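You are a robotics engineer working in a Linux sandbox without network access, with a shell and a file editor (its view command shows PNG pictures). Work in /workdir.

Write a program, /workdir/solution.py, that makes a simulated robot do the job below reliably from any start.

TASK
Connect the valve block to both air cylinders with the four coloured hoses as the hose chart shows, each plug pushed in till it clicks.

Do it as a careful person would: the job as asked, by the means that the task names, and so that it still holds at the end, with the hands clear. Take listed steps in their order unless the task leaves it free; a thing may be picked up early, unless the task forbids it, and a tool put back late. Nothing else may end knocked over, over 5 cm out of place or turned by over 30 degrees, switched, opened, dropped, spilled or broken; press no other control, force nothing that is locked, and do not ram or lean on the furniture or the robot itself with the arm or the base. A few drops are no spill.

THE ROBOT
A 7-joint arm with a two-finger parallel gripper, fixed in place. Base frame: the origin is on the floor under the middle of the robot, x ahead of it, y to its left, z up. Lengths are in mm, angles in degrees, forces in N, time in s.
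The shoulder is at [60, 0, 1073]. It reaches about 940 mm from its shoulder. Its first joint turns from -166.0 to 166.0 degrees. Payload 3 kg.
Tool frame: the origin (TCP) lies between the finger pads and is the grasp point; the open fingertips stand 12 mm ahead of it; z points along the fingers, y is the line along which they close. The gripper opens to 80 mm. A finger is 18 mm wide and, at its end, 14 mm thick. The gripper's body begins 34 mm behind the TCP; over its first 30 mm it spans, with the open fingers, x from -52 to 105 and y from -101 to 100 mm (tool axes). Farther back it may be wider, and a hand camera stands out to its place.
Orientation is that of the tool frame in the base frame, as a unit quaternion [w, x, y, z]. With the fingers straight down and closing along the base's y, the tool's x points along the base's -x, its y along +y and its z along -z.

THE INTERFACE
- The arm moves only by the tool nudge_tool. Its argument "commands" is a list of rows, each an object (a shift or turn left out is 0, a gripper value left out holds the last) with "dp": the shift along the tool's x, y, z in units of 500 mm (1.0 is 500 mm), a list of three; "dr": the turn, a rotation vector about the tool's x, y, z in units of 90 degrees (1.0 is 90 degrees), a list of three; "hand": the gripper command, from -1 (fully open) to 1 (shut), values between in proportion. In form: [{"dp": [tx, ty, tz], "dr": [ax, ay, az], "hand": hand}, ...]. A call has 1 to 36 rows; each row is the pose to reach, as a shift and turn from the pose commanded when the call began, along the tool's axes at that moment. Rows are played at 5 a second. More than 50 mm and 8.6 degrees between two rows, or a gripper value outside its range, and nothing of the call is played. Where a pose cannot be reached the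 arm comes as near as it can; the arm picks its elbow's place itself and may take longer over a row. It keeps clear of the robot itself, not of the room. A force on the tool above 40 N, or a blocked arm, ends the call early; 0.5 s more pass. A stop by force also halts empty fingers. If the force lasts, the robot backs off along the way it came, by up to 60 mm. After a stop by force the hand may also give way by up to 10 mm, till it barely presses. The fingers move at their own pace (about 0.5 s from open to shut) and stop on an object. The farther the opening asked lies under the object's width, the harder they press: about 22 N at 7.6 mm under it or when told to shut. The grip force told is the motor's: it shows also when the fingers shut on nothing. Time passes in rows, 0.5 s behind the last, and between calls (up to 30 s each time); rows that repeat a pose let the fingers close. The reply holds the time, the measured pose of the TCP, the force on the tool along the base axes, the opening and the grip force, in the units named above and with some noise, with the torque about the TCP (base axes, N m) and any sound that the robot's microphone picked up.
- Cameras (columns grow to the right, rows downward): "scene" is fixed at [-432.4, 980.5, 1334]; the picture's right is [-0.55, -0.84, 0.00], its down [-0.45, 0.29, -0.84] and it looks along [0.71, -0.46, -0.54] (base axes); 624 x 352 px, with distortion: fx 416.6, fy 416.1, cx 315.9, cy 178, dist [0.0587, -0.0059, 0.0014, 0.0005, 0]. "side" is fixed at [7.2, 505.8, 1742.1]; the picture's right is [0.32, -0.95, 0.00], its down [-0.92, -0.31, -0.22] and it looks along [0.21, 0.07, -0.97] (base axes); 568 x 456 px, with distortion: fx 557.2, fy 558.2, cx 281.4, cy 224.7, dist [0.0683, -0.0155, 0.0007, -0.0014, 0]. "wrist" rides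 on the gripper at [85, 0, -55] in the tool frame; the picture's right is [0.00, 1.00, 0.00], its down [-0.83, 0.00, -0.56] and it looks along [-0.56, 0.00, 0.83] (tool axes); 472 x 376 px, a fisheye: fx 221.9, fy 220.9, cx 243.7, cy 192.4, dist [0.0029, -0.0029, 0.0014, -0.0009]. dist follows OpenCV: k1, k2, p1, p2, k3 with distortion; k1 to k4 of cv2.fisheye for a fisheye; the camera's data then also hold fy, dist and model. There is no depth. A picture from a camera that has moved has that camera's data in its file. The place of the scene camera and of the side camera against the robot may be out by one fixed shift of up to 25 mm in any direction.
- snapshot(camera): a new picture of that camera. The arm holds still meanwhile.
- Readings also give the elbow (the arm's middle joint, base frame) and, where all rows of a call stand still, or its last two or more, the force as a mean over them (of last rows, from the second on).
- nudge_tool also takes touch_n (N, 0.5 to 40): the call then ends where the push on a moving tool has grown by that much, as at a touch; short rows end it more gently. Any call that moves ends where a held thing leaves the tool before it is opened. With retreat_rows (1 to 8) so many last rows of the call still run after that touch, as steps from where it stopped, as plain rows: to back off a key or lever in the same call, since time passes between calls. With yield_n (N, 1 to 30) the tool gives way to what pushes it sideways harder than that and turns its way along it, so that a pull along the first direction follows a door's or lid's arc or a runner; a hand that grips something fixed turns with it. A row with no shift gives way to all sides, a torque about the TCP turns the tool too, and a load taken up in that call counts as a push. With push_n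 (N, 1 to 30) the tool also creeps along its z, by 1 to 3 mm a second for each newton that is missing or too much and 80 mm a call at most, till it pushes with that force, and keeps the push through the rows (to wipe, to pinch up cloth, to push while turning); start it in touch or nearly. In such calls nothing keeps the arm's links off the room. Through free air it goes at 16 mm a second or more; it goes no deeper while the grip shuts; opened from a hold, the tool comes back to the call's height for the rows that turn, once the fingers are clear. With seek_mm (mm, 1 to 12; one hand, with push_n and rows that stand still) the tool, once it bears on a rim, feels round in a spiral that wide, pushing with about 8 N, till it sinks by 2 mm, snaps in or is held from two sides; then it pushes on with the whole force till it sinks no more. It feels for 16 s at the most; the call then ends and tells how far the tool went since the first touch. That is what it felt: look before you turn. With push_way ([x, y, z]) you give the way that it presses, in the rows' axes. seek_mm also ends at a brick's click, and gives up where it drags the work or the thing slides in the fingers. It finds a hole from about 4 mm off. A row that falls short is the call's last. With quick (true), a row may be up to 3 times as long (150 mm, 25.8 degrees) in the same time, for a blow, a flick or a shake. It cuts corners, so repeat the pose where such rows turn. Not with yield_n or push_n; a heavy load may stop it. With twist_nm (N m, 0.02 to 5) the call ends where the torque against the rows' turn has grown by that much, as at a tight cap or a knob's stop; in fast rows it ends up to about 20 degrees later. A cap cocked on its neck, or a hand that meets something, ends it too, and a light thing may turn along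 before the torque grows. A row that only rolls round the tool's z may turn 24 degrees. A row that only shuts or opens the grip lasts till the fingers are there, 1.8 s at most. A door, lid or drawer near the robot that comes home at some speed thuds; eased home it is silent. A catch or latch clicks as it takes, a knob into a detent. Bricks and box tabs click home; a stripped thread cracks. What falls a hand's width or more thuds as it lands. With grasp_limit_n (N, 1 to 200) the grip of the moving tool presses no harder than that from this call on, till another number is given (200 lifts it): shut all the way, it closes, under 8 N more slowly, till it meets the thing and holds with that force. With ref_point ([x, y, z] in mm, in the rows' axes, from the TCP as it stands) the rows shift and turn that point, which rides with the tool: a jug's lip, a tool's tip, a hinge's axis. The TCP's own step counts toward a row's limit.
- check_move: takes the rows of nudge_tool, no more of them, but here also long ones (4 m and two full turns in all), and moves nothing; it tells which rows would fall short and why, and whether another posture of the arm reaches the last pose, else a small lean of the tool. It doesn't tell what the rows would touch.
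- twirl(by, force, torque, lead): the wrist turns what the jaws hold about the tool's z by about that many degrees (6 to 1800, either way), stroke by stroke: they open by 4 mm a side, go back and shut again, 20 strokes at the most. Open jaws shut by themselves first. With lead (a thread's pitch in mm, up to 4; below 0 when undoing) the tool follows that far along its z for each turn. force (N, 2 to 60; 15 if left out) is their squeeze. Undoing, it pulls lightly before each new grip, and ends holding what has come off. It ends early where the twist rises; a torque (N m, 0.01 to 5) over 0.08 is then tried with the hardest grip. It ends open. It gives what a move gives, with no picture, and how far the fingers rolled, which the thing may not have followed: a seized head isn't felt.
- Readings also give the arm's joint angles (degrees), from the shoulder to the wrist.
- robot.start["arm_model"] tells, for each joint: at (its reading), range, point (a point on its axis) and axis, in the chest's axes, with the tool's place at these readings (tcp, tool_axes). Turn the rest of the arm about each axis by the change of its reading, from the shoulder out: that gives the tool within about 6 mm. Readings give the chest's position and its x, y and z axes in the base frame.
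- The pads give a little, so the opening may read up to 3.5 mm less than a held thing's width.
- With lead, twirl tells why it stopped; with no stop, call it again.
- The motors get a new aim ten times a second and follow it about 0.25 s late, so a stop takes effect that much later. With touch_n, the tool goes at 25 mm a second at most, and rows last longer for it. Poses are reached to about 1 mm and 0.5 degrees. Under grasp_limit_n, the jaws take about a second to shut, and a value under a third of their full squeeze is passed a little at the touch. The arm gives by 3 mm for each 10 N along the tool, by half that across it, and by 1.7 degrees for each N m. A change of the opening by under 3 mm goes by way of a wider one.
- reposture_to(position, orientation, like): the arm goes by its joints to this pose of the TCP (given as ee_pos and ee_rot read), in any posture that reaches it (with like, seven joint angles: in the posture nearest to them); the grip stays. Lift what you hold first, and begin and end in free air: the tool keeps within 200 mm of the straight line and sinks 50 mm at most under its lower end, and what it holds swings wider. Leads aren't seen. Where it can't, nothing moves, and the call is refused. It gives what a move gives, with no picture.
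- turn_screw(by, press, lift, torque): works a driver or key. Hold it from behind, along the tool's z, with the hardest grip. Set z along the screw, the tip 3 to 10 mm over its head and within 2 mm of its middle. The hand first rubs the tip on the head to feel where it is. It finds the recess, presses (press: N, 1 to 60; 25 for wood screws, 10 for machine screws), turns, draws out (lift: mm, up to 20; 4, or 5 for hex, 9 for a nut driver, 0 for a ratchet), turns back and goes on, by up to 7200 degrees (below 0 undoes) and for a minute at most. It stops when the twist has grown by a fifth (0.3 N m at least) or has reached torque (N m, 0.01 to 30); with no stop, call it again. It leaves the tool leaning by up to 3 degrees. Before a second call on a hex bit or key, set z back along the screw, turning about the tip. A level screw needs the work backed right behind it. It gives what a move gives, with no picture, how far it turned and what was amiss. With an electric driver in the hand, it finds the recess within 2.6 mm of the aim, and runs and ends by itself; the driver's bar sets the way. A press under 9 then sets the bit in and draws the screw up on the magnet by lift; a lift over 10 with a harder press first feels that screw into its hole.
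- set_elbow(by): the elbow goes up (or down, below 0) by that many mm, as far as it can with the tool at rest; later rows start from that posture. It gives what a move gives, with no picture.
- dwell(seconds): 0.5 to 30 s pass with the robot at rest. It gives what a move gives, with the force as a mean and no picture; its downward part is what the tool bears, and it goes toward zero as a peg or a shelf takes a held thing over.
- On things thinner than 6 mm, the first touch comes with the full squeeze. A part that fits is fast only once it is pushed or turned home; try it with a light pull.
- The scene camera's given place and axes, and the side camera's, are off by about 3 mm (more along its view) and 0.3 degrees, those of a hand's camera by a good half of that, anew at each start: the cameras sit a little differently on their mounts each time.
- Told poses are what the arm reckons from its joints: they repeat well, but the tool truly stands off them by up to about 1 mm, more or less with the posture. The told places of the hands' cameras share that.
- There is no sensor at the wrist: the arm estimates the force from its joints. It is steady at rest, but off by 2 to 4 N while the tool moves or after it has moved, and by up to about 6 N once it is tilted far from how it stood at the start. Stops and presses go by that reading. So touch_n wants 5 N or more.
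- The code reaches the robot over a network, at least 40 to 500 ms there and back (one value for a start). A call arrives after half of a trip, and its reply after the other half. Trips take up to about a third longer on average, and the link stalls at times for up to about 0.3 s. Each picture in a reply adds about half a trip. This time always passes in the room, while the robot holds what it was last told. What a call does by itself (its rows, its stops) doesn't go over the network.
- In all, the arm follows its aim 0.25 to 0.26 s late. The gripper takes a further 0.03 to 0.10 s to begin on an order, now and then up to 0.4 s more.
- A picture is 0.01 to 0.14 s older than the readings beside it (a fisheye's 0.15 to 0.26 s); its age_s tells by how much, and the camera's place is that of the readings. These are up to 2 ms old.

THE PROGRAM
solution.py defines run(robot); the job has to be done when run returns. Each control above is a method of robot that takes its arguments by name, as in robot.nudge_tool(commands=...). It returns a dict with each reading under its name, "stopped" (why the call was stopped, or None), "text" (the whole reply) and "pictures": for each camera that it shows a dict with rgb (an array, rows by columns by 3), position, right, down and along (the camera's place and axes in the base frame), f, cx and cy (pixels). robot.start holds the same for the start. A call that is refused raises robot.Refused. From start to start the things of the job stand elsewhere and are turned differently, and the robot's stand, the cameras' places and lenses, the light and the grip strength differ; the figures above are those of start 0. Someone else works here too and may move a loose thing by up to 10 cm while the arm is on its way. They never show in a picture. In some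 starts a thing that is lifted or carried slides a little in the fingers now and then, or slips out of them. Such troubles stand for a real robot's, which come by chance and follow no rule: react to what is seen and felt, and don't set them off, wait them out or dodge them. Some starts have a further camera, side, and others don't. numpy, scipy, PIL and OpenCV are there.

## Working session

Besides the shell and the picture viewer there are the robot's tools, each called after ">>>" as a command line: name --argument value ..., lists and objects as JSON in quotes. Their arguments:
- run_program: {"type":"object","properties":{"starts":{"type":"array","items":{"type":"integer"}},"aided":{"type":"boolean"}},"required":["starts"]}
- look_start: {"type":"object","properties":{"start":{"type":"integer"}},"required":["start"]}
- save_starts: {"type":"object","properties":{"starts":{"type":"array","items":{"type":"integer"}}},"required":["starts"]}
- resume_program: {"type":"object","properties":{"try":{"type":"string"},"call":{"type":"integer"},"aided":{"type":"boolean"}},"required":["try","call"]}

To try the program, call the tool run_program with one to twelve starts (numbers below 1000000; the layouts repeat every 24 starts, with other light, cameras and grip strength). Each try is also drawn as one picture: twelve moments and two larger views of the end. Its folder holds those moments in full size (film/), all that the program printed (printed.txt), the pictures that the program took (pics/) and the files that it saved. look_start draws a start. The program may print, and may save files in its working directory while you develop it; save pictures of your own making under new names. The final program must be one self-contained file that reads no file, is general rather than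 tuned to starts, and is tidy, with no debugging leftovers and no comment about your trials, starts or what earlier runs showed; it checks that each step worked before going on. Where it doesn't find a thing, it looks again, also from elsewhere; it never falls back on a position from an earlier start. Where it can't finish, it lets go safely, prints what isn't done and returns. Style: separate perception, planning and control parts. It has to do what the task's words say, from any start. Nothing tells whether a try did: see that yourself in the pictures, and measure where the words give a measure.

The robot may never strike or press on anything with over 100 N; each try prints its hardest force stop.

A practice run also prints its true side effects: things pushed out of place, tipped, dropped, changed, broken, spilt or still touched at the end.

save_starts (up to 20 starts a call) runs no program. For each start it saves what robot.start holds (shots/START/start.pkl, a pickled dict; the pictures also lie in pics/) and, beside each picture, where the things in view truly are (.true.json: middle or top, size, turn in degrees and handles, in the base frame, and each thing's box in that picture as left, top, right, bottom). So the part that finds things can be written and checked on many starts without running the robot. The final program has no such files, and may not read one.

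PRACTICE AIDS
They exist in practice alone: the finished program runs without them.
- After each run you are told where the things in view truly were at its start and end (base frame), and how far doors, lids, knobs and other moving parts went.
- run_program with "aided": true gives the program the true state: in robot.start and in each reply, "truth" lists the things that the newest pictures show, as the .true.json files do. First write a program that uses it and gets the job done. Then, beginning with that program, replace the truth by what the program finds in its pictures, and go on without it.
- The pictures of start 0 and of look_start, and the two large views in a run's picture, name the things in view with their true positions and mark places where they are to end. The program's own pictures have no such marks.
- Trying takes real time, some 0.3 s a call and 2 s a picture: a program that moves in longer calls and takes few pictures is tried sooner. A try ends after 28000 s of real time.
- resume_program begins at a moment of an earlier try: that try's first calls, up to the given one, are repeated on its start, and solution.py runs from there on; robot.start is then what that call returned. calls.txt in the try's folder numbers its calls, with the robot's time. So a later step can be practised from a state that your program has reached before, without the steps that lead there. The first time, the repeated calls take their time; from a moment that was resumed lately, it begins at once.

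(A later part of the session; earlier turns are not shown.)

```bash
cd /workdir; cat src/b_rig.py; cat src/c_plugs.py
```

```text
# ======================================================================================
# Perception: the rig, its ports and the chart
# ======================================================================================

def box_skin(box, inset=4.0):
    """Points spread over the top and the sides of a box."""
    low, high = np.array(box, float)
    spans = [np.linspace(a + inset, b - inset, n) for a, b, n in zip(low, high, (3, 5, 2))]
    return np.vstack([lattice(spans[0], spans[1], high[2:]),
                      lattice((low[0], high[0]), spans[1], spans[2]),
                      lattice(spans[0], (low[1], high[1]), spans[2])])


class RigFinder:
    """Finds the rig in any picture by its blue solenoids, black coils and pale tops."""

    PARTS = (np.vstack([box_skin(b) for b in SOLENOIDS]),
             np.vstack([box_skin(b) for b in COILS]),
             lattice((13, 26), (-72, -60, -46, 46, 60, 72), (68,)),
             lattice((14, 24, 40, 50), (135, 146, 224, 235), (64,)),
             lattice((14, 24, 40, 50), (-135, -146, -224, -235), (64,)),
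             np.vstack([lattice((-12, -30), np.linspace(-240, 240, 13), (0,)),
                        lattice((15, 30, 45), (-104, 104), (0,))]))
    POINTS = np.vstack(PARTS)
    PART_OF = np.repeat(np.arange(len(PARTS)), [len(p) for p in PARTS])
    GOOD_SCORE = 1.15

    def __init__(self, view):
        self.view = view
        rgb = cv2.GaussianBlur(view.rgb.astype(np.float32), (0, 0), 0.8)
        blue = np.clip(((rgb[..., 2] - rgb[..., :2].max(-1)) / (rgb[..., 2] + 25) - 0.2) / 0.2, 0, 1)
        self.features = np.dstack([blue, np.log(rgb.mean(-1) + 10)]).astype(np.float32)

    def scores(self, origins, yaw):
        """How well the rig fits at each of these origins, which lie close together."""
        axes = turn_z(yaw)
        eye = (self.view.position - origins[len(origins) // 2]) @ axes
        keep = ~hidden_by(RIG_BOXES, eye, self.POINTS)
        pixels = self.view.project(self.POINTS[keep] @ axes.T + origins[:, None])
        values, part = sample(self.features, pixels), self.PART_OF[keep]
        if len(set(part)) < len(self.PARTS):
            return np.zeros(len(origins))
        blue, light = values[..., 0] * self.view.inside(pixels), values[..., 1]
        bench = np.median(light[:, part == 5], axis=1, keepdims=True)
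        pale = np.clip((light - bench) / 0.4, -0.5, 1) * self.view.inside(pixels)
        dark = np.clip((bench - light) / 0.5, -0.5, 1)
        return (blue[:, part == 0].mean(1) - blue[:, part != 0].mean(1)
                + 0.7 * (dark - blue)[:, part == 1].mean(1)
                + 0.3 * sum(pale[:, part == k].mean(1) for k in (2, 3, 4))
                - 0.4 * np.maximum(pale, 0)[:, part == 5].mean(1))

    def best_near(self, origin, yaws, step, reach):
        """The best fit (score, origin, yaw) on a grid round this origin."""
        span = np.arange(-reach, reach + 0.1, step)
        origins = origin + lattice(span, span, (0,))
        scores, yaw = max(((self.scores(origins, y), y) for y in yaws), key=lambda t: t[0].max())
        return scores.max(), origins[scores.argmax()], yaw

    def find(self, bench_z):
        """The rig's frame, if the rig stands at one of the picture's blue patches; else None."""
        count, _, stats, centres = cv2.connectedComponentsWithStats(
            (self.features[..., 0] > 0.6).astype(np.uint8))
        fits = []
        for k in sorted(range(1, count), key=lambda i: -stats[i, cv2.CC_STAT_AREA])[:12]:
            if self.view.rays(centres[k])[2] > -0.1:
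                continue
            spot = self.view.at_height(centres[k], bench_z + 80) - 80 * UP
            _, origin, yaw = max((self.best_near(spot - 42 * heading(y), [y], 8, 48)
                                  for y in bearing(spot) + np.arange(-90, 91, 4)), key=lambda f: f[0])
            fits.append(self.best_near(origin, yaw + np.arange(-4, 4.1), 2, 10))
        score, origin, yaw = max(fits, key=lambda f: f[0], default=(0.0, None, None))
        return Frame(origin, float(yaw)) if score > self.GOOD_SCORE else None


class ColourView(View):
    """A view that also knows how much each pixel shows of each hose colour (paint, 0 to 1)."""

    HUES = np.array([(0.82, -0.38, -0.44), (-0.54, 0.80, -0.26), (-0.59, -0.19, 0.78), (0.58, 0.21, -0.79)])

    def __init__(self, picture, frame, on_paper=False):
        super().__init__(picture, frame)
        rgb = cv2.GaussianBlur(self.rgb.astype(np.float32), (0, 0), 0.6)
        light = rgb.mean(-1)
        lit = light >= np.percentile(light, 85 if on_paper else 25)
        tint = np.median(rgb[lit] / light[lit, None], axis=0)
        rgb = rgb / (tint * np.median(light[lit]))
        light = rgb.mean(-1, keepdims=True)
        chroma = rgb - light
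        along = chroma @ self.HUES.T
        across = np.sqrt(np.maximum((chroma ** 2).sum(-1, keepdims=True) - along ** 2, 0))
        saturation = (along - 1.2 * np.maximum(across - 0.04, 0)) / (light + 0.12)
        self.saturation = np.maximum(saturation, 0).astype(np.float32)
        self.paint = np.clip((self.saturation - 0.12) / 0.3, 0, 1)

    def saturation_at(self, points):
        pixels = self.project(points)
        return sample(self.saturation, pixels) * self.inside(pixels)[..., None]

    def paint_at(self, points):
        return np.clip((self.saturation_at(points) - 0.12) / 0.3, 0, 1)


def port_place(port):
    """The middle of the face of this port's collar."""
    return np.array([0.0, PORT_Y[port], PORT_Z])


def collar_place(port):
    """The middle of what is seen of this port's collar from in front and above."""
    return port_place(port) + (COLLAR_LENGTH / 3, 0, 0)


def collar_sighting(view, port):
    """The pixel where the collar near this port's expected place is seen, or None."""
    middle = collar_place(port)
    ray = unit(middle - view.position)
    across = unit(np.cross(ray, (0.0, 1.0, 0.0)))
    offsets = lattice(*[np.arange(-12, 12.1, 0.5)] * 2) @ np.array([across, np.cross(ray, across)])
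    window = np.clip((12 - np.linalg.norm(offsets, axis=1)) / 3, 0, 1)
    spot = middle
    for _ in range(6):
        weight = window * view.paint_at(spot + offsets)[:, BLUE]
        spot = spot + weight @ offsets / (weight.sum() + 1e-6)
    area = weight.sum() * 0.25
    full = np.pi * COLLAR_RADIUS ** 2 * abs(ray[0]) + 2 * COLLAR_RADIUS * COLLAR_LENGTH * np.hypot(*ray[1:])
    if not 0.3 * full < area < 1.5 * full or np.linalg.norm(spot - middle) > 9:
        return None
    return view.project(spot)


def sight_collars(pictures, frame):
    """The collars in these pictures as (picture, port, pixel). The frame, taken from the first
    picture, may be off along that picture's line of sight."""
    collars = np.array([collar_place(p) for p in PORTS])
    views = [ColourView(p, frame) for p in pictures]
    sight = (45, 0, 80) - views[0].position
    shifts = (np.arange(-60, 61, 2)[:, None, None] * sight / -sight[2]
              + lattice((-6, -3, 0, 3, 6), (-6, -3, 0, 3, 6), (0,))).reshape(-1, 3)
    blue = [sample(cv2.GaussianBlur(v.paint[..., BLUE], (0, 0), 3), v.project(collars + shifts[:, None]))
            for v in views]
    frame = Frame(frame.to_base(shifts[np.minimum(blue, 0.5).sum((0, 2)).argmax()]), frame.yaw)
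    views = [ColourView(p, frame) for p in pictures]
    seen = [(v.picture, port, collar_sighting(v, port)) for v in views for port in PORTS
            if np.linalg.norm(port_place(port) - v.position) < 300]
    return [s for s in seen if s[2] is not None]


def fit_rig(sightings, frame, bench_z=None):
    """The rig's frame and the camera's mount that explain the sighted collars, or None if none do."""
    def unpack(x):
        return Frame(frame.to_base(x[:3]), frame.yaw + x[3]), Mount(x[4:7], x[7:])

    def misses(x):
        rig, mount = unpack(x)
        return np.concatenate([View(mount.correct(picture), rig).project(collar_place(port)) - pixel
                               for picture, port, pixel in sightings])

    def costs(x):
        felt = 0.0 if bench_z is None else frame.origin[2] + x[2] - bench_z
        return np.r_[misses(x), 10 * felt, 0.5 * x[4:] / Mount.SPREAD]

    if len({port for _, port, _ in sightings}) < 5:
        return None
    x = optimize.least_squares(costs, np.zeros(10), loss="soft_l1").x
    return unpack(x) if np.median(np.abs(misses(x))) < 1.0 else None


def read_chart(picture, frame):
    """The colour that belongs in each port, or None if the chart can't be made out.

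    The chart draws the ports in a row, in the rig's order, and each hose as a U under two of them.
    """
    view = ColourView(picture, frame, on_paper=True)
    rays = view.rays(np.indices(view.rgb.shape[:2]).transpose(1, 2, 0)[..., ::-1])
    wall = view.position + rays * ((130 - view.position[0]) / np.maximum(rays[..., :1], 1e-3))
    behind_rig = (wall[..., 2] > -30) & (np.abs(wall[..., 1]) < 380)
    behind_rig &= ~hidden_by(RIG_BOXES + [[-5], [5]], view.position, wall)
    legs = []
    for colour in range(len(COLOURS)):
        count, labels = cv2.connectedComponents(((view.saturation[..., colour] > 0.14) & behind_rig).astype(np.uint8))
        shapes = [np.column_stack(np.nonzero(labels == k)[::-1]) for k in range(1, count)]
        shapes = [s for s in shapes if len(s) > 40 and is_u_shaped(s)]
        if not shapes:
            return None
        legs += [(top[0], colour) for top in leg_tops(max(shapes, key=len))]
    wiring = [colour for _, colour in sorted(legs)]
    return wiring if len({wiring[p] for p in VALVE_PORTS}) == len(COLOURS) else None


def leg_tops(pixels):
    """The highest spots of the left and of the right half of a shape."""
    left = pixels[:, 0] < (pixels[:, 0].min() + pixels[:, 0].max()) / 2
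    return np.array([half[half[:, 1] <= half[:, 1].min() + 2].mean(0) for half in (pixels[left], pixels[~left])])


def is_u_shaped(pixels):
    if np.ptp(pixels[:, 0]) < 15 or len(pixels) > 0.7 * cv2.contourArea(cv2.convexHull(pixels)):
        return False
    tops = leg_tops(pixels)
    mouth = np.linalg.norm(pixels - tops.mean(0), axis=1).min()
    return mouth > 4 and abs(bearing(tops[1] - tops[0])) < 35 and pixels[:, 1].mean() > tops[:, 1].mean()


# ======================================================================================
# Perception: plugs and hoses
# ======================================================================================

@dataclass
class Plug:
    colour: int
    centre: np.ndarray  # of the sleeve
    yaw: float          # the way its tip points
    fit: float = 1.0    # how well the picture shows a sleeve there, up to 1

    def point(self, along, aside=0.0):
        return (self.centre + np.multiply.outer(along, heading(self.yaw))
                + np.multiply.outer(aside, heading(self.yaw + 90)))

    def reversed(self):
        return replace(self, yaw=wrap(self.yaw + 180))


class SleeveModel:
    """A level sleeve as a pattern: paint inside its outline, none in a band round it."""

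    GRID = lattice(np.arange(-21, 21.1, 1.0), np.arange(-11, 11.1, 0.5))

    def __init__(self, view, colour):
        self.view, self.colour = view, colour

    def score(self, centre, yaw):
        axis, ray = heading(yaw), unit(centre - self.view.position)
        along, aside = self.GRID.T
        slant = abs(axis @ ray) / np.linalg.norm(np.cross(axis, ray))
        end = SLEEVE_HALF + slant * np.sqrt(np.maximum(SLEEVE_RADIUS ** 2 - aside ** 2, 0))
        depth = np.minimum(end - np.abs(along), SLEEVE_RADIUS - np.abs(aside))
        weight = np.tanh(depth / 1.5) * (depth > -4.5)
        points = centre + self.GRID @ np.array([axis, unit(np.cross(axis, ray))])
        saturation = self.view.saturation_at(points)
        full = max(np.median(saturation[depth > 3.5, self.colour]), 0.35)
        paint = np.clip((saturation / full - 0.3) / 0.4, 0, 1)
        covered = np.delete(paint, self.colour, 1).max(1) * (weight > 0)
        return weight @ np.maximum(paint[:, self.colour], 0.5 * covered) / weight[weight > 0].sum()

    def fit(self, centre, yaw, turns=True):
        """The plug that fits best near this pose, at the same height."""
        def pose(change):
            return centre + (change[0], change[1], 0), wrap(yaw + (4 * change[2] if turns else 0))

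        size = 3 if turns else 2
        best = optimize.minimize(lambda c: -self.score(*pose(c)), np.zeros(size), method="Nelder-Mead",
                                 options=dict(initial_simplex=2 * np.eye(size + 1, size, -1), xatol=0.05, fatol=1e-3))
        return Plug(self.colour, *pose(best.x), -best.fun)


def hose_behind(view, plug, gap=3.0):
    """How clearly a hose runs on from this far behind the plug's tail, from 0 to 1."""
    along = np.arange(gap, 18.0, 1.5)
    paths = [plug.point(PLUG_TAIL - along, side + bend * (along - gap) ** 2 / 60)
             for side in (-1.5, 0, 1.5) for bend in np.linspace(-1, 1, 7)]
    return float(view.paint_at(np.array(paths) - 2 * UP)[..., plug.colour].mean(1).max())


def hose_near(view, colour, place, yaw):
    """The middle and direction of the piece of hose that runs by this place about this way, or None."""
    aside, turn = lattice(np.arange(-12, 12.1, 0.5), np.arange(-24, 25, 4)).T
    along = np.arange(-10, 10.1, 2)
    offsets = np.stack([np.outer(np.cos(np.radians(turn)), along),
                        np.outer(np.sin(np.radians(turn)), along) + aside[:, None]], -1)
    points = np.r_[place[:2], HOSE_RADIUS] + offsets @ turn_z(yaw).T[:2]
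    paint = sum(view.paint_at(points + side * heading(yaw + 90))[..., colour] for side in (-1.5, 0, 1.5)).mean(1) / 3
    best = np.argmax(paint - 0.01 * np.abs(aside) - 0.002 * np.abs(turn))
    return (place + aside[best] * heading(yaw + 90), yaw + turn[best]) if paint[best] > 0.4 else None


def seated_plug(view, port, colour):
    """The plug of this colour that stands in this port, or None."""
    centre = port_place(port) - (SLEEVE_HALF, 0, 0)
    plug = SleeveModel(view, colour).fit(centre - (2, 0, 0), 0.0, turns=False)
    off = plug.centre - centre
    return plug if plug.fit > 0.45 and abs(off[1]) < 5 and -14 < off[0] < 6 else None


class BenchMap:
    """The bench in front of the rig as seen from above: one cell to a mm, rows along x."""

    LOW, SIZE = np.array([-400.0, -380.0]), (430, 840)
    STEP = 4.0

    def __init__(self, view, opening, seated):
        self.view = view
        cells = np.indices(self.SIZE).transpose(1, 2, 0) + self.LOW
        points = np.dstack([cells, np.full(self.SIZE, 4.0)])
        fittings = [((-2 * SLEEVE_HALF - 3 if p in seated else -3, y - 9, PORT_Z - 9), (10, y + 9, PORT_Z + 9))
                    for p, y in enumerate(PORT_Y)]
        coarse = points[::2, ::2]
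        hidden = hidden_by(np.vstack([RIG_BOXES, fittings]), view.position, coarse) | hidden_by_hand(view, coarse, opening)
        self.seen = view.inside(view.project(points)) & ~hidden.repeat(2, 0).repeat(2, 1)
        self.paint = view.paint_at(points)
        # A connected hose slopes down from its ports.
        slope = np.dstack([cells, np.interp(cells[..., 0], (-190, -60), (4.0, PORT_Z))])
        connected = [c for c in range(len(COLOURS)) if sum(p.colour == c for p in seated.values()) == 2]
        self.paint[..., connected] = view.paint_at(slope)[..., connected]
        # Dark things are stray parts, whatever their hue; from close by, they may be the hand's shadow.
        on_top = self.seen & (cells > (BENCH_FRONT + 10, BENCH_RIGHT + 10)).all(-1) & (cells[..., 0] < -10)
        self.strays = self.dark_lumps(sample(view.rgb, view.project(points)), on_top & (view.position[2] > 230))
        self.paint *= (self.seen & (self.strays == 0))[..., None]
        self.any_paint = np.maximum(self.paint.max(-1), self.strays)
        self.other_paint = [np.maximum(np.delete(self.paint, colour, -1).max(-1), self.strays)
                            for colour in range(len(COLOURS))]

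    @staticmethod
    def dark_lumps(rgb, within):
        """Where something thicker than a plug's tip is much darker than the bench round it, with a margin."""
        dark = (((rgb + 8.0) / (cv2.medianBlur(rgb, 71) + 8.0)).max(-1) < 0.5) & within
        core, margin = (cv2.getStructuringElement(cv2.MORPH_ELLIPSE, (size, size)) for size in (9, 21))
        return cv2.dilate(cv2.erode(dark.astype(np.float32), core), margin)

    def read(self, layer, points):
        return sample(layer, (np.asarray(points)[..., :2] - self.LOW)[..., ::-1])

    def room(self, layer, points):
        """How far these points are from the nearest paint in this layer."""
        return self.read(cv2.distanceTransform((layer < 0.5).astype(np.uint8), cv2.DIST_L2, 5), points)

    def plugs(self, colour):
        """The plugs of this colour that lie on the bench, the surest first."""
        layer = self.paint[..., colour]
        thick = cv2.GaussianBlur(layer, (0, 0), 5) * (cv2.blur(layer, (51, 51)) < 0.6)
        peaks = np.argwhere((thick > 0.45) & (thick == ndimage.maximum_filter(thick, 11)))
        model, found = SleeveModel(self.view, colour), []
        for cell in sorted(peaks, key=lambda c: -thick[tuple(c)])[:8]:
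            centre = np.r_[cell + self.LOW, SLEEVE_RADIUS]
            plug = model.fit(centre, max(range(0, 180, 15), key=lambda yaw: model.score(centre, yaw)))
            plug = max((plug, plug.reversed()), key=lambda p: hose_behind(self.view, p))
            # A sleeve ends its hose: what has hose on both sides is a blurred bend.
            plug.fit -= 0.5 * max(hose_behind(self.view, plug.reversed(), gap=-2.0) - 0.3, 0)
            plug.fit *= plug.centre[0] < -5 and not self.read(self.strays, plug.centre)
            if plug.fit > 0.55 and all(np.linalg.norm(plug.centre - p.centre) > 11 for p in found):
                found.append(plug)
        return sorted(found, key=lambda p: -p.fit - 0.3 * hose_behind(self.view, p))

    def follow_hose(self, plug):
        """Points one STEP apart along the hose behind this plug, as far as it can be followed."""
        own = self.paint[..., plug.colour]
        layer = cv2.GaussianBlur(np.maximum(own, 0.3 * self.any_paint), (0, 0), 1.3)
        turns = np.radians([-21, -12, -5, 0, 5, 12, 21])
        starts = lattice(np.arange(-4, 4.1, 2), np.arange(-30, 31, 10))
        tails = self.view.at_height(self.view.project(plug.point(PLUG_TAIL, starts[:, 0])), 4.0)
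        paths = tails[:, None, :2]
        ways, scores = np.radians(plug.yaw + 180 + starts[:, 1]), np.zeros(len(starts))
        for _ in range(int(HOSE_LENGTH / self.STEP)):
            parents, turn = np.repeat(np.arange(len(ways)), len(turns)), np.tile(turns, len(ways))
            ways = ways[parents] + turn
            ends = paths[parents, -1] + self.STEP * np.column_stack([np.cos(ways), np.sin(ways)])
            scores = scores[parents] + self.read(layer, ends) - 1.5 * turn ** 2
            order = np.argsort(-scores)
            cells = np.column_stack([ends / 1.5, ways / 0.2]).round()[order]
            keep = order[np.sort(np.unique(cells, axis=0, return_index=True)[1])[:120]]
            paths = np.concatenate([paths[parents[keep]], ends[keep, None]], 1)
            ways, scores = ways[keep], scores[keep]
        found = np.cumsum(np.where(self.read(own, paths[0]) > 0.3, 1, -1))
        path = paths[0, :found.argmax() + 1]
        return np.column_stack([path, np.full(len(path), HOSE_RADIUS)])
```

```bash
cd /workdir; cat dev/z_debug.py; cat dev/brief.sh; cat dev/show.py; ls dev; dev/brief.sh 027_start140 | head -60
```

```text
# ---- development only ----
import pickle as _pk
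_log = open("log.txt", "w")
def _L(*a):
    print(*a, file=_log, flush=True)
def _f(x):
    if isinstance(x, Pose): return f"P{np.round(x.position,1).tolist()}/{x.yaw:.0f}/{x.tilt:.0f}"
    if isinstance(x, Plug): return f"{COLOURS[x.colour]}{np.round(x.centre[:2],1).tolist()}/{x.yaw:.0f}/f{x.fit:.2f}"
    if isinstance(x, Scene): return "seated " + " ".join(f"{k}:{v.centre[0]+14:.0f}/{v.fit:.2f}" for k, v in sorted(x.seated.items())) + " loose " + " ".join(f"{COLOURS[p.colour][0]}{p.centre[0]:.0f},{p.centre[1]:.0f}/{p.yaw:.0f}/{p.fit:.2f}" for p in x.loose)
    if isinstance(x, Hold): return f"H{x.behind:.0f}@{_f(x.pose)}c{x.cost:.0f}"
    if isinstance(x, (list, tuple)): return "[" + " ".join(_f(v) for v in x) + "]"
    if isinstance(x, float): return f"{x:.2f}"
    if isinstance(x, np.ndarray): return str(np.round(x, 1).tolist())
    if isinstance(x, (BenchMap, View)): return "_"
    return str(x)[:160]
_N = {"pic": 0, "call": 0}
def _trace(cls, name):
    fn = getattr(cls, name)
    def w(self, *a, **k):
        try:
            r = fn(self, *a, **k)
        except Exception as e:
            _L(f"{name}({_f(a) if name != 'step' else ''}) !! {e}"); raise
        _L(f"{name}({_f(a)}) -> {_f(r)}")
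        return r
    setattr(cls, name, w)
for _n in ("survey", "look_at", "look_in_hand", "take", "take_hold", "lay_out", "free_end", "spot_for", "aim", "push_in", "feel_bench", "put_aside", "connect", "press_home"):
    _trace(Job, _n)
class _Robot:
    def __init__(s, r): s._r = r; s.start = r.start; s.Refused = r.Refused
    def __getattr__(s, n):
        fn = getattr(s._r, n)
        def w(**k):
            try:
                r = fn(**k)
            except s.Refused as e:
                _L(f"  {n} refused: {e}"); raise
            _N["call"] += 1
            a = _J[0].arm
            if n == "snapshot":
                if k["camera"] == "wrist":
                    _pk.dump(dict(pic=r["pictures"]["wrist"], truth=r.get("truth"), frame=(a.frame.origin, a.frame.yaw), mount=(a.mount.shift, a.mount.turn), pose=(a.pose.position, a.pose.yaw, a.pose.tilt), width=a.width), open(f"p{_N['pic']:03d}.pkl", "wb"))
                    _L(f"  #{_N['call']} pic {_N['pic']}"); _N["pic"] += 1
            elif n == "check_move":
                if "every row is in reach" not in r["text"]: _L("  check_move:", r["text"][:300].replace("\n", " "))
            else:
                old = a.reading; a.reading = r
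                _L(f"  #{_N['call']} t{r['time']:.0f} {n[:5]} {len(k.get('commands', []))} {_f(a.pose)} F{np.round(a.force).astype(int).tolist()} w{a.width} q{np.round(r['joint angles']).astype(int).tolist()} {r.get('heard') or ''} {(r['stopped'] or '')[:60]}")
                a.reading = old
            return r
        return w
_J = []
_init = Job.__init__
def _i(self, robot):
    _J[:] = [self]; _init(self, robot)
Job.__init__ = _i
_find = Job.find_rig
def _fr(self):
    _find(self); _L("rig", _f(self.arm.frame.origin), f"{self.arm.frame.yaw:.2f}", "mount", _f(self.arm.mount.shift), np.round(self.arm.mount.turn, 2), self.wiring)
Job.find_rig = _fr
_run = run
def run(robot):
    _run(_Robot(robot))

_carry = Job.carry
def _c(self, way, opening):
    _L("carry to", _f(way[-3]), _f(way[-1])); _carry(self, way, opening)
Job.carry = _c

_insp = Job.inspect
def _in(self):
    global seated_plug
    old, out = seated_plug, []
    def sp(v, p, c):
        r = old(v, p, c); out.append(f"{r.centre[0]+14:.1f}/{r.fit:.2f}" if r else "none"); return r
    seated_plug = sp
    try: return _insp(self)
    finally: seated_plug = old; _L("inspect", *out)
Job.inspect = _in
#!/bin/bash
# brief log of a try
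python3 - "$@" <<'P'
import sys,re,glob
for run in sorted(glob.glob('/workdir/runs/'+sys.argv[1]+'*')):
    print('==',run.split('/')[-1]); line=''; full=len(sys.argv)>2; last=''
    for l in open(run+'/log.txt'):
        l=l.rstrip()
        if m:=re.match(r'\s+#\d+ pic (\d+)',l): pic=m[1]
        elif l.startswith('survey'):
            if line: print(line,end=' | ')
            line=f'p{pic} '+(l.split('-> ')[-1] if full else f"{l.count(':')}in"); last=''
        elif l.startswith('rig'): print(l[:62])
        elif l.startswith('take_hold'):
            m=re.search(r'H(-?\d+)@P\[(-?\d+)\.\d, (-?\d+).*?\]/(-?\d+)/0c(\d+) (\d)',l); line+=f' {"RGBY"[int(m[6])]}hold{m[1]}@{m[2]},{m[3]}/{m[4]}c{m[5]}'
        if '!!' in l:
            t=l.split('!! ')[1][:60]
            if t!=last: line+=' !! '+t
            last=t
        elif l.startswith('look_at'): line+=' '+re.sub(r'\.\d([,\]]) ?',r'\1',re.sub(r'/f0.9[5-9]','',l.split('[_ ')[-1][:-1]))
        elif l.startswith('look_in_hand'): line+=' h'+re.findall(r'f\d\.\d+ -?(\S+)\d\]',l)[0]
        elif l.startswith('push_in'): line+=' IN' if 'True' in l else ' MISS'
        elif l.startswith('take('): e=float(l.split('-> ')[1]); line+=f' up{e:.1f}' if abs(e)>1.2 else ''
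        elif l.startswith('carry'): m=re.findall(r'P\[(-?\d+)\.\d, (-?\d+).*?\]/(-?\d+)',l); line+=f' to{m[0][0]},{m[0][1]}/{m[1][2]}'
        elif l.startswith(('inspect','press_home')): line+=' '+l[:100]
        elif 'check_move' in l: line+=' [unreach]'
        elif 'refused' in l: line+=' [refused]'
        elif ' repos' in l: line+=' [repos]'
        elif ' pop' in l: line+=' POP'
        elif 'thud' in l: line+=' THUD'
        elif 'stopped' in l and 'changed by as' not in l: line+=' STOP:'+l[-40:]
    print(line)
P
import sys
from cam import *
from sol import *
from t2 import draw
def load(run,n):
    d=pickle.load(open(glob.glob(f'/workdir/runs/{run}*')[0]+f'/p{n:03d}.pkl','rb'))
    d['fr']=Frame(*d['frame']); d['view']=ColourView(Mount(*d['mount']).correct(d['pic']),d['fr']); return d
if __name__=='__main__':
    run=sys.argv[1]; ims=[]
    for a in sys.argv[2:]:
        if ':' in a: run,a=a.split(':')
        d=load(run,int(a.rstrip('p')))
        if a.endswith('p'):
            m=BenchMap(d['view'],d['width'],{}); im=draw(m,[p for c in range(4) for p in m.plugs(c)])[20:396,50:670].copy()
        else: im=d['pic']['rgb'].copy()
        cv2.putText(im,a,(5,20),0,0.6,(255,255,255),2); ims.append(im)
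    save('a',grid(ims,3))
__pycache__
brief.sh
build.sh
cam.py
ik.py
lib.py
mont.py
pushes.py
show.py
sol.py
t10.py
t11.py
t12.py
t13.py
t14.py
t15.py
t16.py
t17.py
t18.py
t2.py
t3.py
t_rig.py
tri.py
v1.py
v2.py
v3.py
x1.py
z_debug.py
== 027_start140
rig [379.5, 564.9, 739.9] 45.00 mount [1.2, 2.1, -2.1] [0.06 0
 [repos] [repos] | p5 0in !! a finger came down on something Yhold196@-261,-85/-101c13 | p7 0in !! a finger came down on something Rhold156@-259,82/-122c31 | p9 0in !! a finger came down on something Yhold180@-263,-100/-76c18 | p11 0in !! a finger came down on something Rhold136@-245,94/34c38 | p13 0in Bhold56@-137,-122/-2c68 to-53,240/-90 THUD | p17 0in Yhold176@-263,-113/-68c19 to-68,245/-90 | p21 0in yellow[-122,207]/8 h49.8 h49.9 IN | p27 1in yellow[-97,264]/47 h50.4 h49.8 IN | p33 2in !! a finger came down on something Rhold160@-260,78/-117c28 | p37 2in !! a finger came down on something Rhold140@-249,91/38c36 | p41 2in Ghold368@-113,111/-3c81 to-53,-100/-90 THUD !! a move ended early (out of reach) | p45 2in Rhold196@-267,49/-72c12 to-53,-120/-90 [repos] | p49 2in red[-89,-57]/3 h49.8 h50.1 IN | p55 3in red[-81,-168]/-21 h49.7 h51.0 IN | p61 4in !! the fingers can't get at the green hose | p64 4in !! the fingers can't get at the blue hose [repos] | p67 4in !! the fingers can't get at the green hose | p70 4in !! the fingers can't get at the blue hose [repos] | p73 4in !! the fingers can't get at the green hose | p76 4in !! the fingers can't get at the blue hose | p79 4in !! the fingers can't get at the green hose | p82 4in !! the fingers can't get at the blue hose | p85 4in !! the fingers can't get at the green hose | p88 4in !! the fingers can't get at the blue hose | p91 4in !! the fingers can't get at the green hose | p94 4in !! the fingers can't get at the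 blue hose | p97 4in !! the fingers can't get at the green hose [repos] | p100 4in !! the fingers can't get at the blue hose | p103 4in !! the fingers can't get at the green hose | p106 4in !! the fingers can't get at the blue hose | p109 4in !! the fingers can't get at the green hose | p112 4in !! the fingers can't get at the blue hose | p115 4in !! the fingers can't get at the green hose | p118 4in !! the fingers can't get at the blue hose | p121 4in !! the fingers can't get at the green hose | p124 4in !! the fingers can't get at the blue hose | p127 4in !! the fingers can't get at the green hose [repos] | p130 4in !! the fingers can't get at the blue hose | p133 4in !! the fingers can't get at the green hose | p136 4in !! the fingers can't get at the blue hose [repos] | p139 4in !! the fingers can't get at the green hose | p142 4in !! the fingers can't get at the blue hose | p145 4in !! the fingers can't get at the green hose | p148 4in !! the fingers can't get at the blue hose | p151 4in !! the fingers can't get at the green hose | p154 4in !! the fingers can't get at the blue hose | p157 4in !! the fingers can't get at the green hose | p160 4in !! the fingers can't get at the blue hose
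```

```bash
cd /workdir/dev; python3 show.py 027_start140 5 5p 13 13p 33 33p 41 41p 45; cat t17.py; cat t18.py; cat t2.py | head -40; cat cam.py | head -40
```

```text
from show import *
import re
ims=[]
for run in sorted(glob.glob('/workdir/runs/02[57]_*')):
    L=open(run+'/log.txt').read().split('\n'); pic=0
    for i,l in enumerate(L):
        if m:=re.match(r'\s+#\d+ pic (\d+)',l): pic=int(m[1])
        if l.startswith('take(') and 'came down' in l:
            m=re.search(r'P(\[.*?\])/(\S+)/',l); p=np.array(eval(m[1])); yaw=float(m[2])
            z=re.search(r'P\[.*?, .*?, (.*?)\]',L[i-1])[1]
            d=load(run.split('/')[-1],pic); v=d['view']
            g=np.indices((280,280)).transpose(1,2,0)/4.-35
            pts=np.r_[p[:2],2.]-g[...,:1]*heading(yaw)-g[...,1:]*heading(yaw+90)
            im=sample(v.rgb,v.project(pts)).copy()
            for s in (-1,1): cv2.rectangle(im,(int(140+s*26),140-36),(int(140+s*82),140+36),(255,255,255),1)
            cv2.putText(im,f'{run[-9:]} p{pic} z{z}',(3,14),0,.45,(255,255,255),1); ims.append(im)
save('a',grid(ims,6))
from show import *
from multiprocessing import Pool
def one(run):
    d=load(run.split('/')[-1],5); v=d['view']; b=BenchMap(v,d['width'],{}); out=[]; paths=[]
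    for c in range(4):
        P=[b.follow_hose(p) for p in b.plugs(c)[:2]]; paths+=P
        s=v.saturation_at(np.vstack(P)+2*UP)
        out.append(f"{COLOURS[c][0]} {np.percentile(s[:,c],15):.2f} {np.median(s[:,c]):.2f} x{np.percentile(np.delete(s,c,1).max(1),70):.2f} n{[len(p) for p in P]}")
    m=np.ones(b.SIZE,np.uint8)
    for p in np.vstack(paths): m[tuple(np.clip((p[:2]-b.LOW).astype(int),0,np.array(b.SIZE)-1))]=0
    far=cv2.distanceTransform(m,cv2.DIST_L2,5)>55; far[:115]=0; far[380:]=0; far[:,:90]=0; far[:,740:]=0
    cells=np.argwhere(far)[::3]+b.LOW
    s=v.saturation_at(np.c_[cells,np.full(len(cells),4)])
    return run[-9:]+' '+' | '.join(out)+f' bg {np.percentile(s,99.9,axis=0).round(2)}'
print('\n'.join(Pool(4).map(one,sorted(glob.glob('/workdir/runs/02[57]_*')))))
from cam import *
from sol import *
import time
def draw(m,plugs=(),paths=()):
    cells=np.indices(m.SIZE).transpose(1,2,0)+m.LOW
    im=sample(m.view.rgb,m.view.project(np.dstack([cells,np.full(m.SIZE,4.)])))
    im=(im*np.where(m.seen,1,.6)[...,None]).astype(np.uint8).copy()
    px=lambda p: tuple(int(round(v)) for v in (p[:2]-m.LOW)[::-1])
    for p in plugs:
        cv2.polylines(im,[np.array([px(p.point(a,b)) for a,b in ((-14,-8),(14,-8),(24,0),(14,8),(-14,8))])],True,(255,255,255),1)
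    for P in paths:
        for q in P: cv2.circle(im,px(q),1,(0,0,0),-1)
    return im[::-1,::-1]
if __name__=='__main__':
  ims=[]
  for s in range(25,36):
    D=[pickle.load(open(f'/workdir/runs/013_start{s}/s00{k}_wrist.pkl','rb')) for k in range(3)]
    P=[d['pictures']['wrist'] for d in D]
    f0=Frame(*pickle.load(open(f'/workdir/v/fr{s}.pkl','rb')))
    t=time.time()
    fr=fit_rig_to_collars(P,f0,range(8),True)
    w=read_chart(P[0],f0)
    print(s,fr and (f0.from_base(fr.origin).round(1),round(fr.yaw,2)),w,round(time.time()-t,1))
    fr=fr or f0
    for k in (1,2):
        t=time.time()
        m=BenchMap(ColourView(P[k],fr),80); plugs=[p for c in range(4) for p in m.plugs(c)]
        out=''
        for p in plugs:
            T=min((t for t in D[k]['truth'] if t['name']==COLOURS[p.colour]+' plug'),key=lambda t:np.linalg.norm(fr.from_base(t['centre'])-p.centre),default=None)
            e=(fr.from_base(T['centre'])-p.centre)@turn_z(p.yaw) if T else [99,99]
            out+=f' {COLOURS[p.colour][0]}{p.fit:.2f}/{hose_behind(m.view,p):.1f}({e[0]:.0f},{e[1]:.0f})'
        print('  ',round(time.time()-t,1),out)
        if s in (27,31,35): ims.append(draw(m,plugs,[m.follow_hose(p.colour,p.point(PLUG_TAIL),p.yaw+180,200) for p in plugs]))
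  save('a',grid(ims,2))
import numpy as np, cv2, pickle, json, glob
class Cam:
    def __init__(s,p):
        s.rgb=p.get('rgb'); s.pos=np.array(p['position'],float)
        R=np.array([p['right'],p['down'],p['along']],float)
        u,_,vt=np.linalg.svd(R); s.R=u@vt
        s.fx=p['f']; s.fy=p.get('fy',p['f']); s.cx=p['cx']; s.cy=p['cy']
        s.d=np.array(p.get('dist',[0]*5),float); s.fish=p.get('model')=='fisheye'
    def project(s,P):
        q=(np.asarray(P,float)-s.pos)@s.R.T
        x,y,z=q[...,0],q[...,1],q[...,2]
        if s.fish:
            r=np.hypot(x,y)+1e-12; t=np.arctan2(r,z); k=s.d
            td=t*(1+k[0]*t**2+k[1]*t**4+k[2]*t**6+k[3]*t**8)
            a,b=td*x/r,td*y/r
        else:
            z=np.maximum(z,1e-3); x=x/z;y=y/z; r2=np.minimum(x*x+y*y,3); k1,k2,p1,p2,k3=s.d
            g=1+k1*r2+k2*r2**2+k3*r2**3
            a=x*g+2*p1*x*y+p2*(r2+2*x*x); b=y*g+p1*(r2+2*y*y)+2*p2*x*y
        return np.stack([s.fx*a+s.cx,s.fy*b+s.cy],-1)
    def ray(s,uv):
        uv=np.asarray(uv,float); a=(uv[...,0]-s.cx)/s.fx; b=(uv[...,1]-s.cy)/s.fy
        if s.fish:
            td=np.hypot(a,b)+1e-12; t=td.copy(); k=s.d
            for _ in range(8): t=td/(1+k[0]*t**2+k[1]*t**4+k[2]*t**6+k[3]*t**8)
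            q=np.stack([np.sin(t)*a/td,np.sin(t)*b/td,np.cos(t)],-1)
        else:
            x,y=a.copy(),b.copy(); k1,k2,p1,p2,k3=s.d
            for _ in range(10):
                r2=x*x+y*y; g=1+k1*r2+k2*r2**2+k3*r2**3
                x,y=(a-2*p1*x*y-p2*(r2+2*x*x))/g,(b-p1*(r2+2*y*y)-2*p2*x*y)/g
            q=np.stack([x,y,np.ones_like(x)],-1); q/=np.linalg.norm(q,axis=-1,keepdims=True)
        return q@s.R
    def hit(s,uv,z):
        d=s.ray(uv); return s.pos+d*((z-s.pos[2])/d[...,2])[...,None]
    def plane(s,o,ex,ey,w,h,res):
        u,v=np.meshgrid(np.arange(w)*res,np.arange(h)*res)
        P=np.asarray(o)+u[...,None]*np.asarray(ex)+v[...,None]*np.asarray(ey)
        m=s.project(P).astype(np.float32)
        return cv2.remap(s.rgb,m[...,0],m[...,1],cv2.INTER_CUBIC)
```

View /workdir/v/a.png

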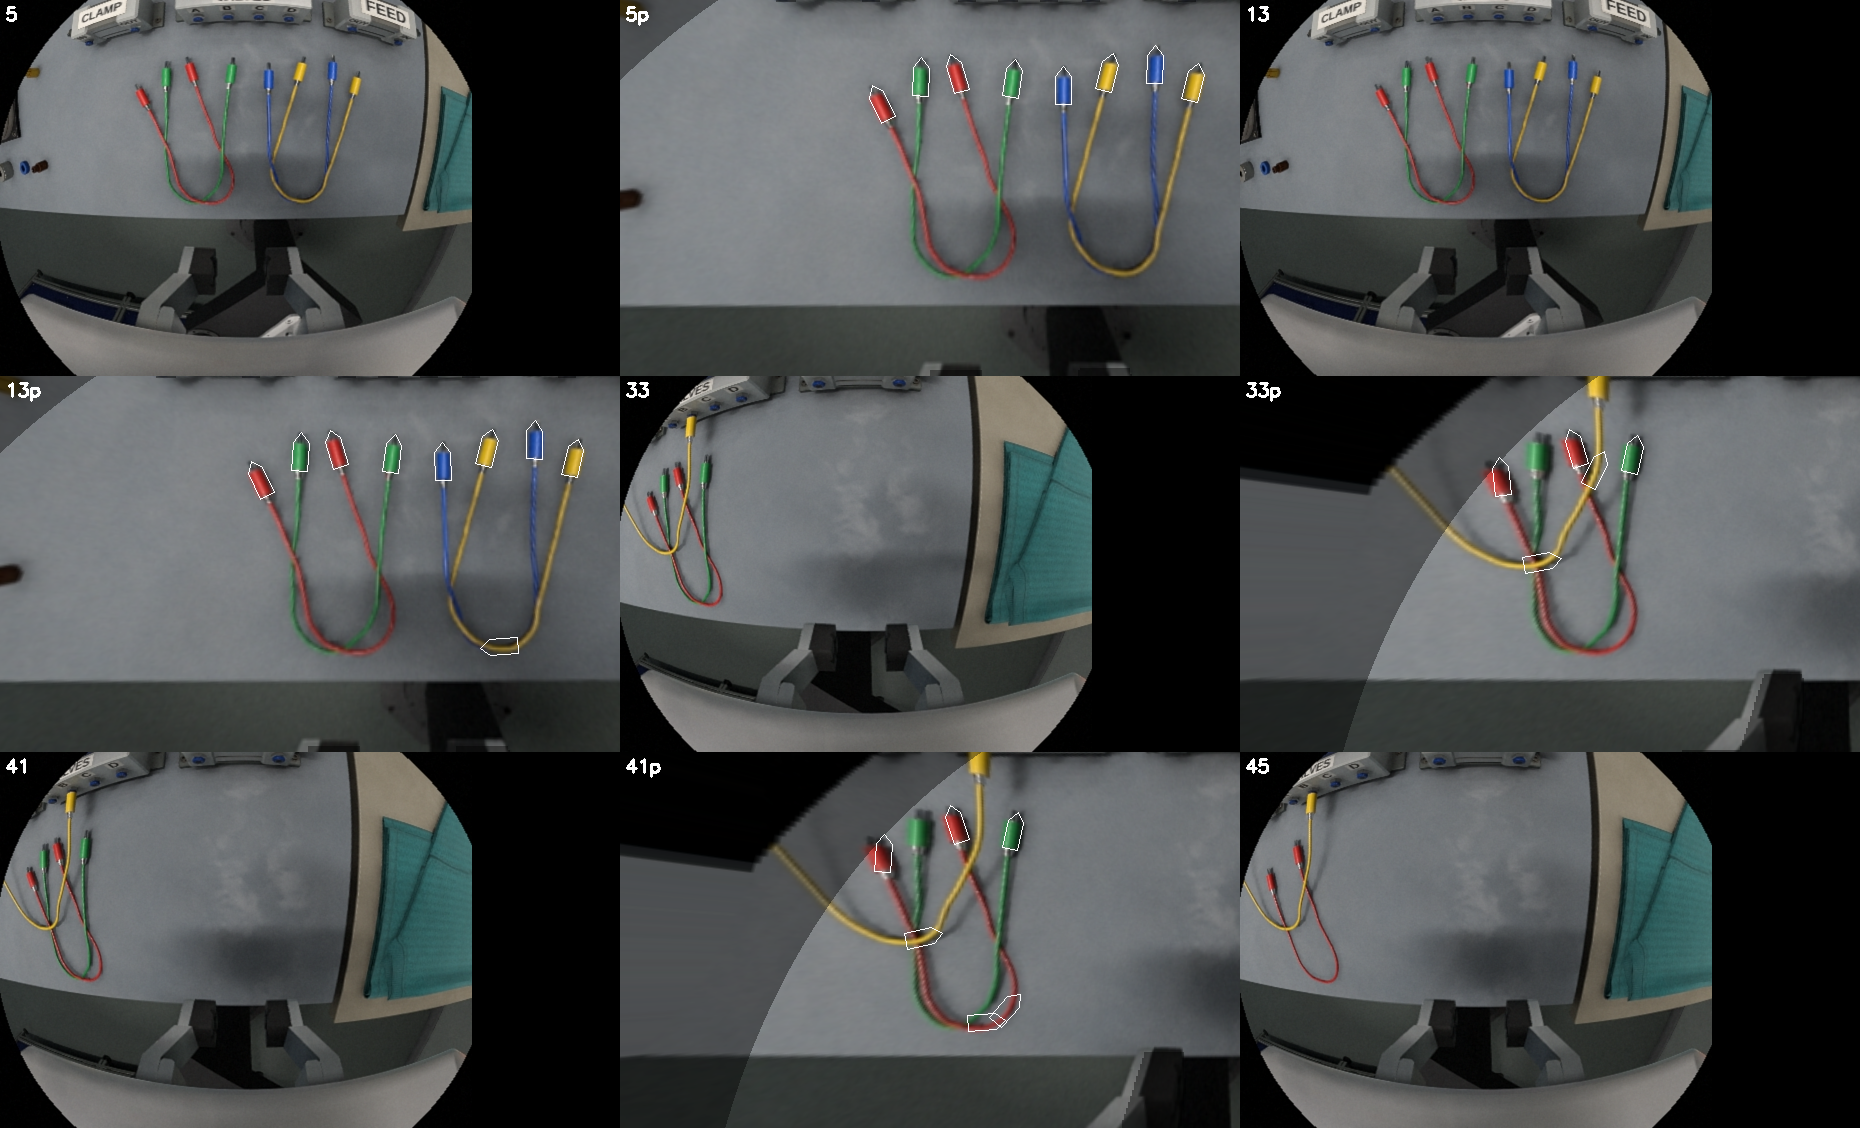

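```bash
cd /workdir/dev; python3 t17.py; grep -n -B8 "came down" ../runs/027_start140/log.txt | grep -v "^--" | cut -c1-150 | head -50
```

```text
22-survey([]) -> seated  loose r-68,72/17/0.93 r-98,147/25/0.91 g-74,17/-8/0.94 g-72,109/-2/0.94 b-81,-34/1/0.94 b-60,-126/-1/0.93 y-68,-78/-15/0.94 y
23-  #25 t43 nudge 15 P[-262.1, -86.0, 120.0]/-101/0 F[2, 0, -1] w12.9 q[-45, 13, 97, 159, -32, 26, -42]  
24-  #26 t44 nudge 2 P[-262.4, -85.2, 74.5]/-101/-0 F[0, -1, 2] w12.9 q[-7, 15, 56, 158, -43, 18, -35]  
25-  #27 pic 6
26-  #28 t46 nudge 4 P[-256.3, -85.9, 43.2]/-93/-0 F[-1, -2, 1] w12.9 q[3, 23, 43, 153, -58, 18, -32]  
27-  #29 t47 nudge 3 P[-257.1, -86.9, 29.3]/-93/-0 F[0, -1, 0] w12.9 q[6, 25, 39, 152, -63, 18, -28]  
28-  #30 t50 nudge 9 P[-256.5, -87.1, 16.2]/-93/-0 F[-1, 0, 1] w12.9 q[9, 28, 35, 150, -68, 16, -24]  stopped in row 9: the force on the tool changed 
29-  #31 t50 nudge 1 P[-256.6, -87.0, 17.3]/-93/-0 F[0, -1, -2] w12.9 q[9, 28, 35, 150, -68, 16, -24]  
30:take([P[-256.9, -86.4, 13.0]/-93/0 13.00 4.00]) !! a finger came down on something
31:take_hold([H196@P[-261.8, -85.5, 13.0]/-101/0c13 3]) !! a finger came down on something
32:lay_out([3]) !! a finger came down on something
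38-  #37 t63 nudge 16 P[-255.8, 77.7, 126.9]/-115/1 F[0, -1, 0] w12.9 q[15, 13, 61, 146, -24, 30, -14]  
39-  #38 t64 nudge 2 P[-258.6, 82.1, 120.3]/-122/-0 F[0, -2, 0] w12.9 q[18, 14, 58, 147, -24, 28, -6]  
40-  #39 t66 nudge 3 P[-259.2, 82.1, 74.6]/-122/0 F[0, -2, -1] w12.9 q[29, 22, 44, 145, -39, 24, 5]  
41-  #40 pic 8
42-  #41 t67 nudge 3 P[-255.4, 79.4, 43.7]/-118/-0 F[0, -2, 0] w12.9 q[34, 27, 37, 142, -48, 22, 7]  
43-  #42 t68 nudge 3 P[-255.1, 79.0, 28.9]/-118/-0 F[-1, -1, 1] w12.9 q[36, 30, 35, 141, -50, 21, 8]  
44-  #43 t70 nudge 8 P[-254.9, 79.5, 16.1]/-118/0 F[0, -3, 4] w12.9 q[38, 31, 32, 140, -53, 21, 10]  stopped in row 8: the force on the tool changed b
45-  #44 t71 nudge 1 P[-255.2, 79.7, 17.2]/-118/0 F[1, -4, 0] w12.9 q[38, 31, 32, 140, -53, 21, 10]  
46:take([P[-255.1, 79.5, 13.0]/-118/0 13.00 4.00]) !! a finger came down on something
47:take_hold([H156@P[-259.3, 82.1, 13.0]/-122/0c31 0]) !! a finger came down on something
48:lay_out([0]) !! a finger came down on something
53-survey([]) -> seated  loose r-68,72/16/0.93 r-98,148/25/0.91 g-74,17/-9/0.94 g-72,108/-3/0.92 b-81,-34/0/0.94 b-60,-126/-2/0.93 y-68,-78/-14/0.94 y
54-  #50 t84 nudge 12 P[-263.4, -101.4, 119.8]/-76/0 F[0, -2, -2] w12.9 q[-47, 18, 95, 160, -41, 28, -64]  
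55-  #51 t86 nudge 2 P[-263.1, -100.2, 74.4]/-76/-0 F[0, -2, -2] w12.9 q[-17, 19, 62, 157, -51, 21, -57]  
56-  #52 pic 10
57-  #53 t87 nudge 4 P[-257.2, -99.7, 43.2]/-68/0 F[0, -2, 0] w12.9 q[-7, 26, 49, 153, -64, 22, -55]  
58-  #54 t88 nudge 3 P[-257.1, -99.1, 29.2]/-68/0 F[0, -1, 0] w12.9 q[-3, 28, 45, 151, -69, 21, -51]  
59-  #55 t91 nudge 9 P[-256.1, -99.2, 15.8]/-68/0 F[0, 0, 2] w12.9 q[0, 31, 42, 150, -73, 21, -48]  stopped in row 9: the force on the tool changed by
60-  #56 t92 nudge 1 P[-256.2, -99.2, 16.2]/-68/0 F[0, -1, 0] w12.9 q[0, 31, 42, 150, -73, 21, -48]  
61:take([P[-256.8, -99.3, 13.0]/-68/0 13.00 4.00]) !! a finger came down on something
62:take_hold([H180@P[-263.1, -100.9, 13.0]/-76/0c18 3]) !! a finger came down on something
63:lay_out([3]) !! a finger came down on something
68-survey([]) -> seated  loose r-68,72/16/0.93 r-98,147/25/0.91 g-72,108/-3/0.94 g-74,17/-8/0.94 b-81,-34/1/0.94 b-60,-126/-2/0.93 y-68,-78/-14/0.94 y
69-  #62 t102 nudge 6 P[-246.7, 94.8, 119.5]/34/-0 F[0, -1, -2] w12.9 q[2, 36, 73, 140, -56, 44, -140]  
70-  #63 t103 nudge 2 P[-245.0, 94.1, 75.9]/34/-0 F[1, -2, 1] w12.9 q[10, 40, 63, 138, -62, 40, -137]  
71-  #64 pic 12
72-  #65 t104 nudge 3 P[-243.1, 93.2, 42.9]/30/0 F[0, -2, 0] w12.9 q[15, 42, 56, 136, -68, 37, -129]  
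73-  #66 t106 nudge 3 P[-243.7, 92.2, 28.8]/29/0 F[0, -2, 1] w12.9 q[17, 44, 54, 136, -70, 37, -127]  
74-  #67 t108 nudge 8 P[-243.7, 92.5, 16.1]/30/0 F[-2, 0, 1] w12.9 q[19, 45, 52, 135, -72, 36, -126]  stopped in row 8: the force on the tool changed 
75-  #68 t109 nudge 1 P[-243.7, 92.5, 16.3]/30/0 F[-1, 0, 0] w12.9 q[19, 45, 52, 135, -72, 36, -126]  
76:take([P[-243.6, 92.3, 13.0]/30/0 13.00 4.00]) !! a finger came down on something
77:take_hold([H136@P[-245.3, 94.8, 13.0]/34/0c38 0]) !! a finger came down on something
78:lay_out([0]) !! a finger came down on something
186-survey([]) -> seated 0:0/0.89 3:0/0.86 loose r-97,147/26/0.98 r-67,72/17/0.97 g-72,109/-3/0.94 g-74,16/-11/0.93
187-  #165 t270 nudge 17 P[-261.9, 78.4, 120.3]/-117/0 F[0, -1, 0] w12.5 q[-43, -11, 126, 148, 20, 27, -43]  
188-  #166 t272 nudge 3 P[-260.4, 78.2, 74.5]/-117/-0 F[0, -1, 1] w12.5 q[-52, -20, 138, 146, 36, 23, -54]  
189-  #167 pic 34
190-  #168 t273 nudge 3 P[-257.0, 76.1, 42.8]/-113/0 F[0, -2, 1] w12.5 q[-59, -26, 146, 143, 43, 21, -64]  
191-  #169 t274 nudge 3 P[-256.2, 75.4, 29.1]/-113/-1 F[1, -1, 1] w12.5 q[-60, -28, 148, 142, 50, 20, -69]  
```

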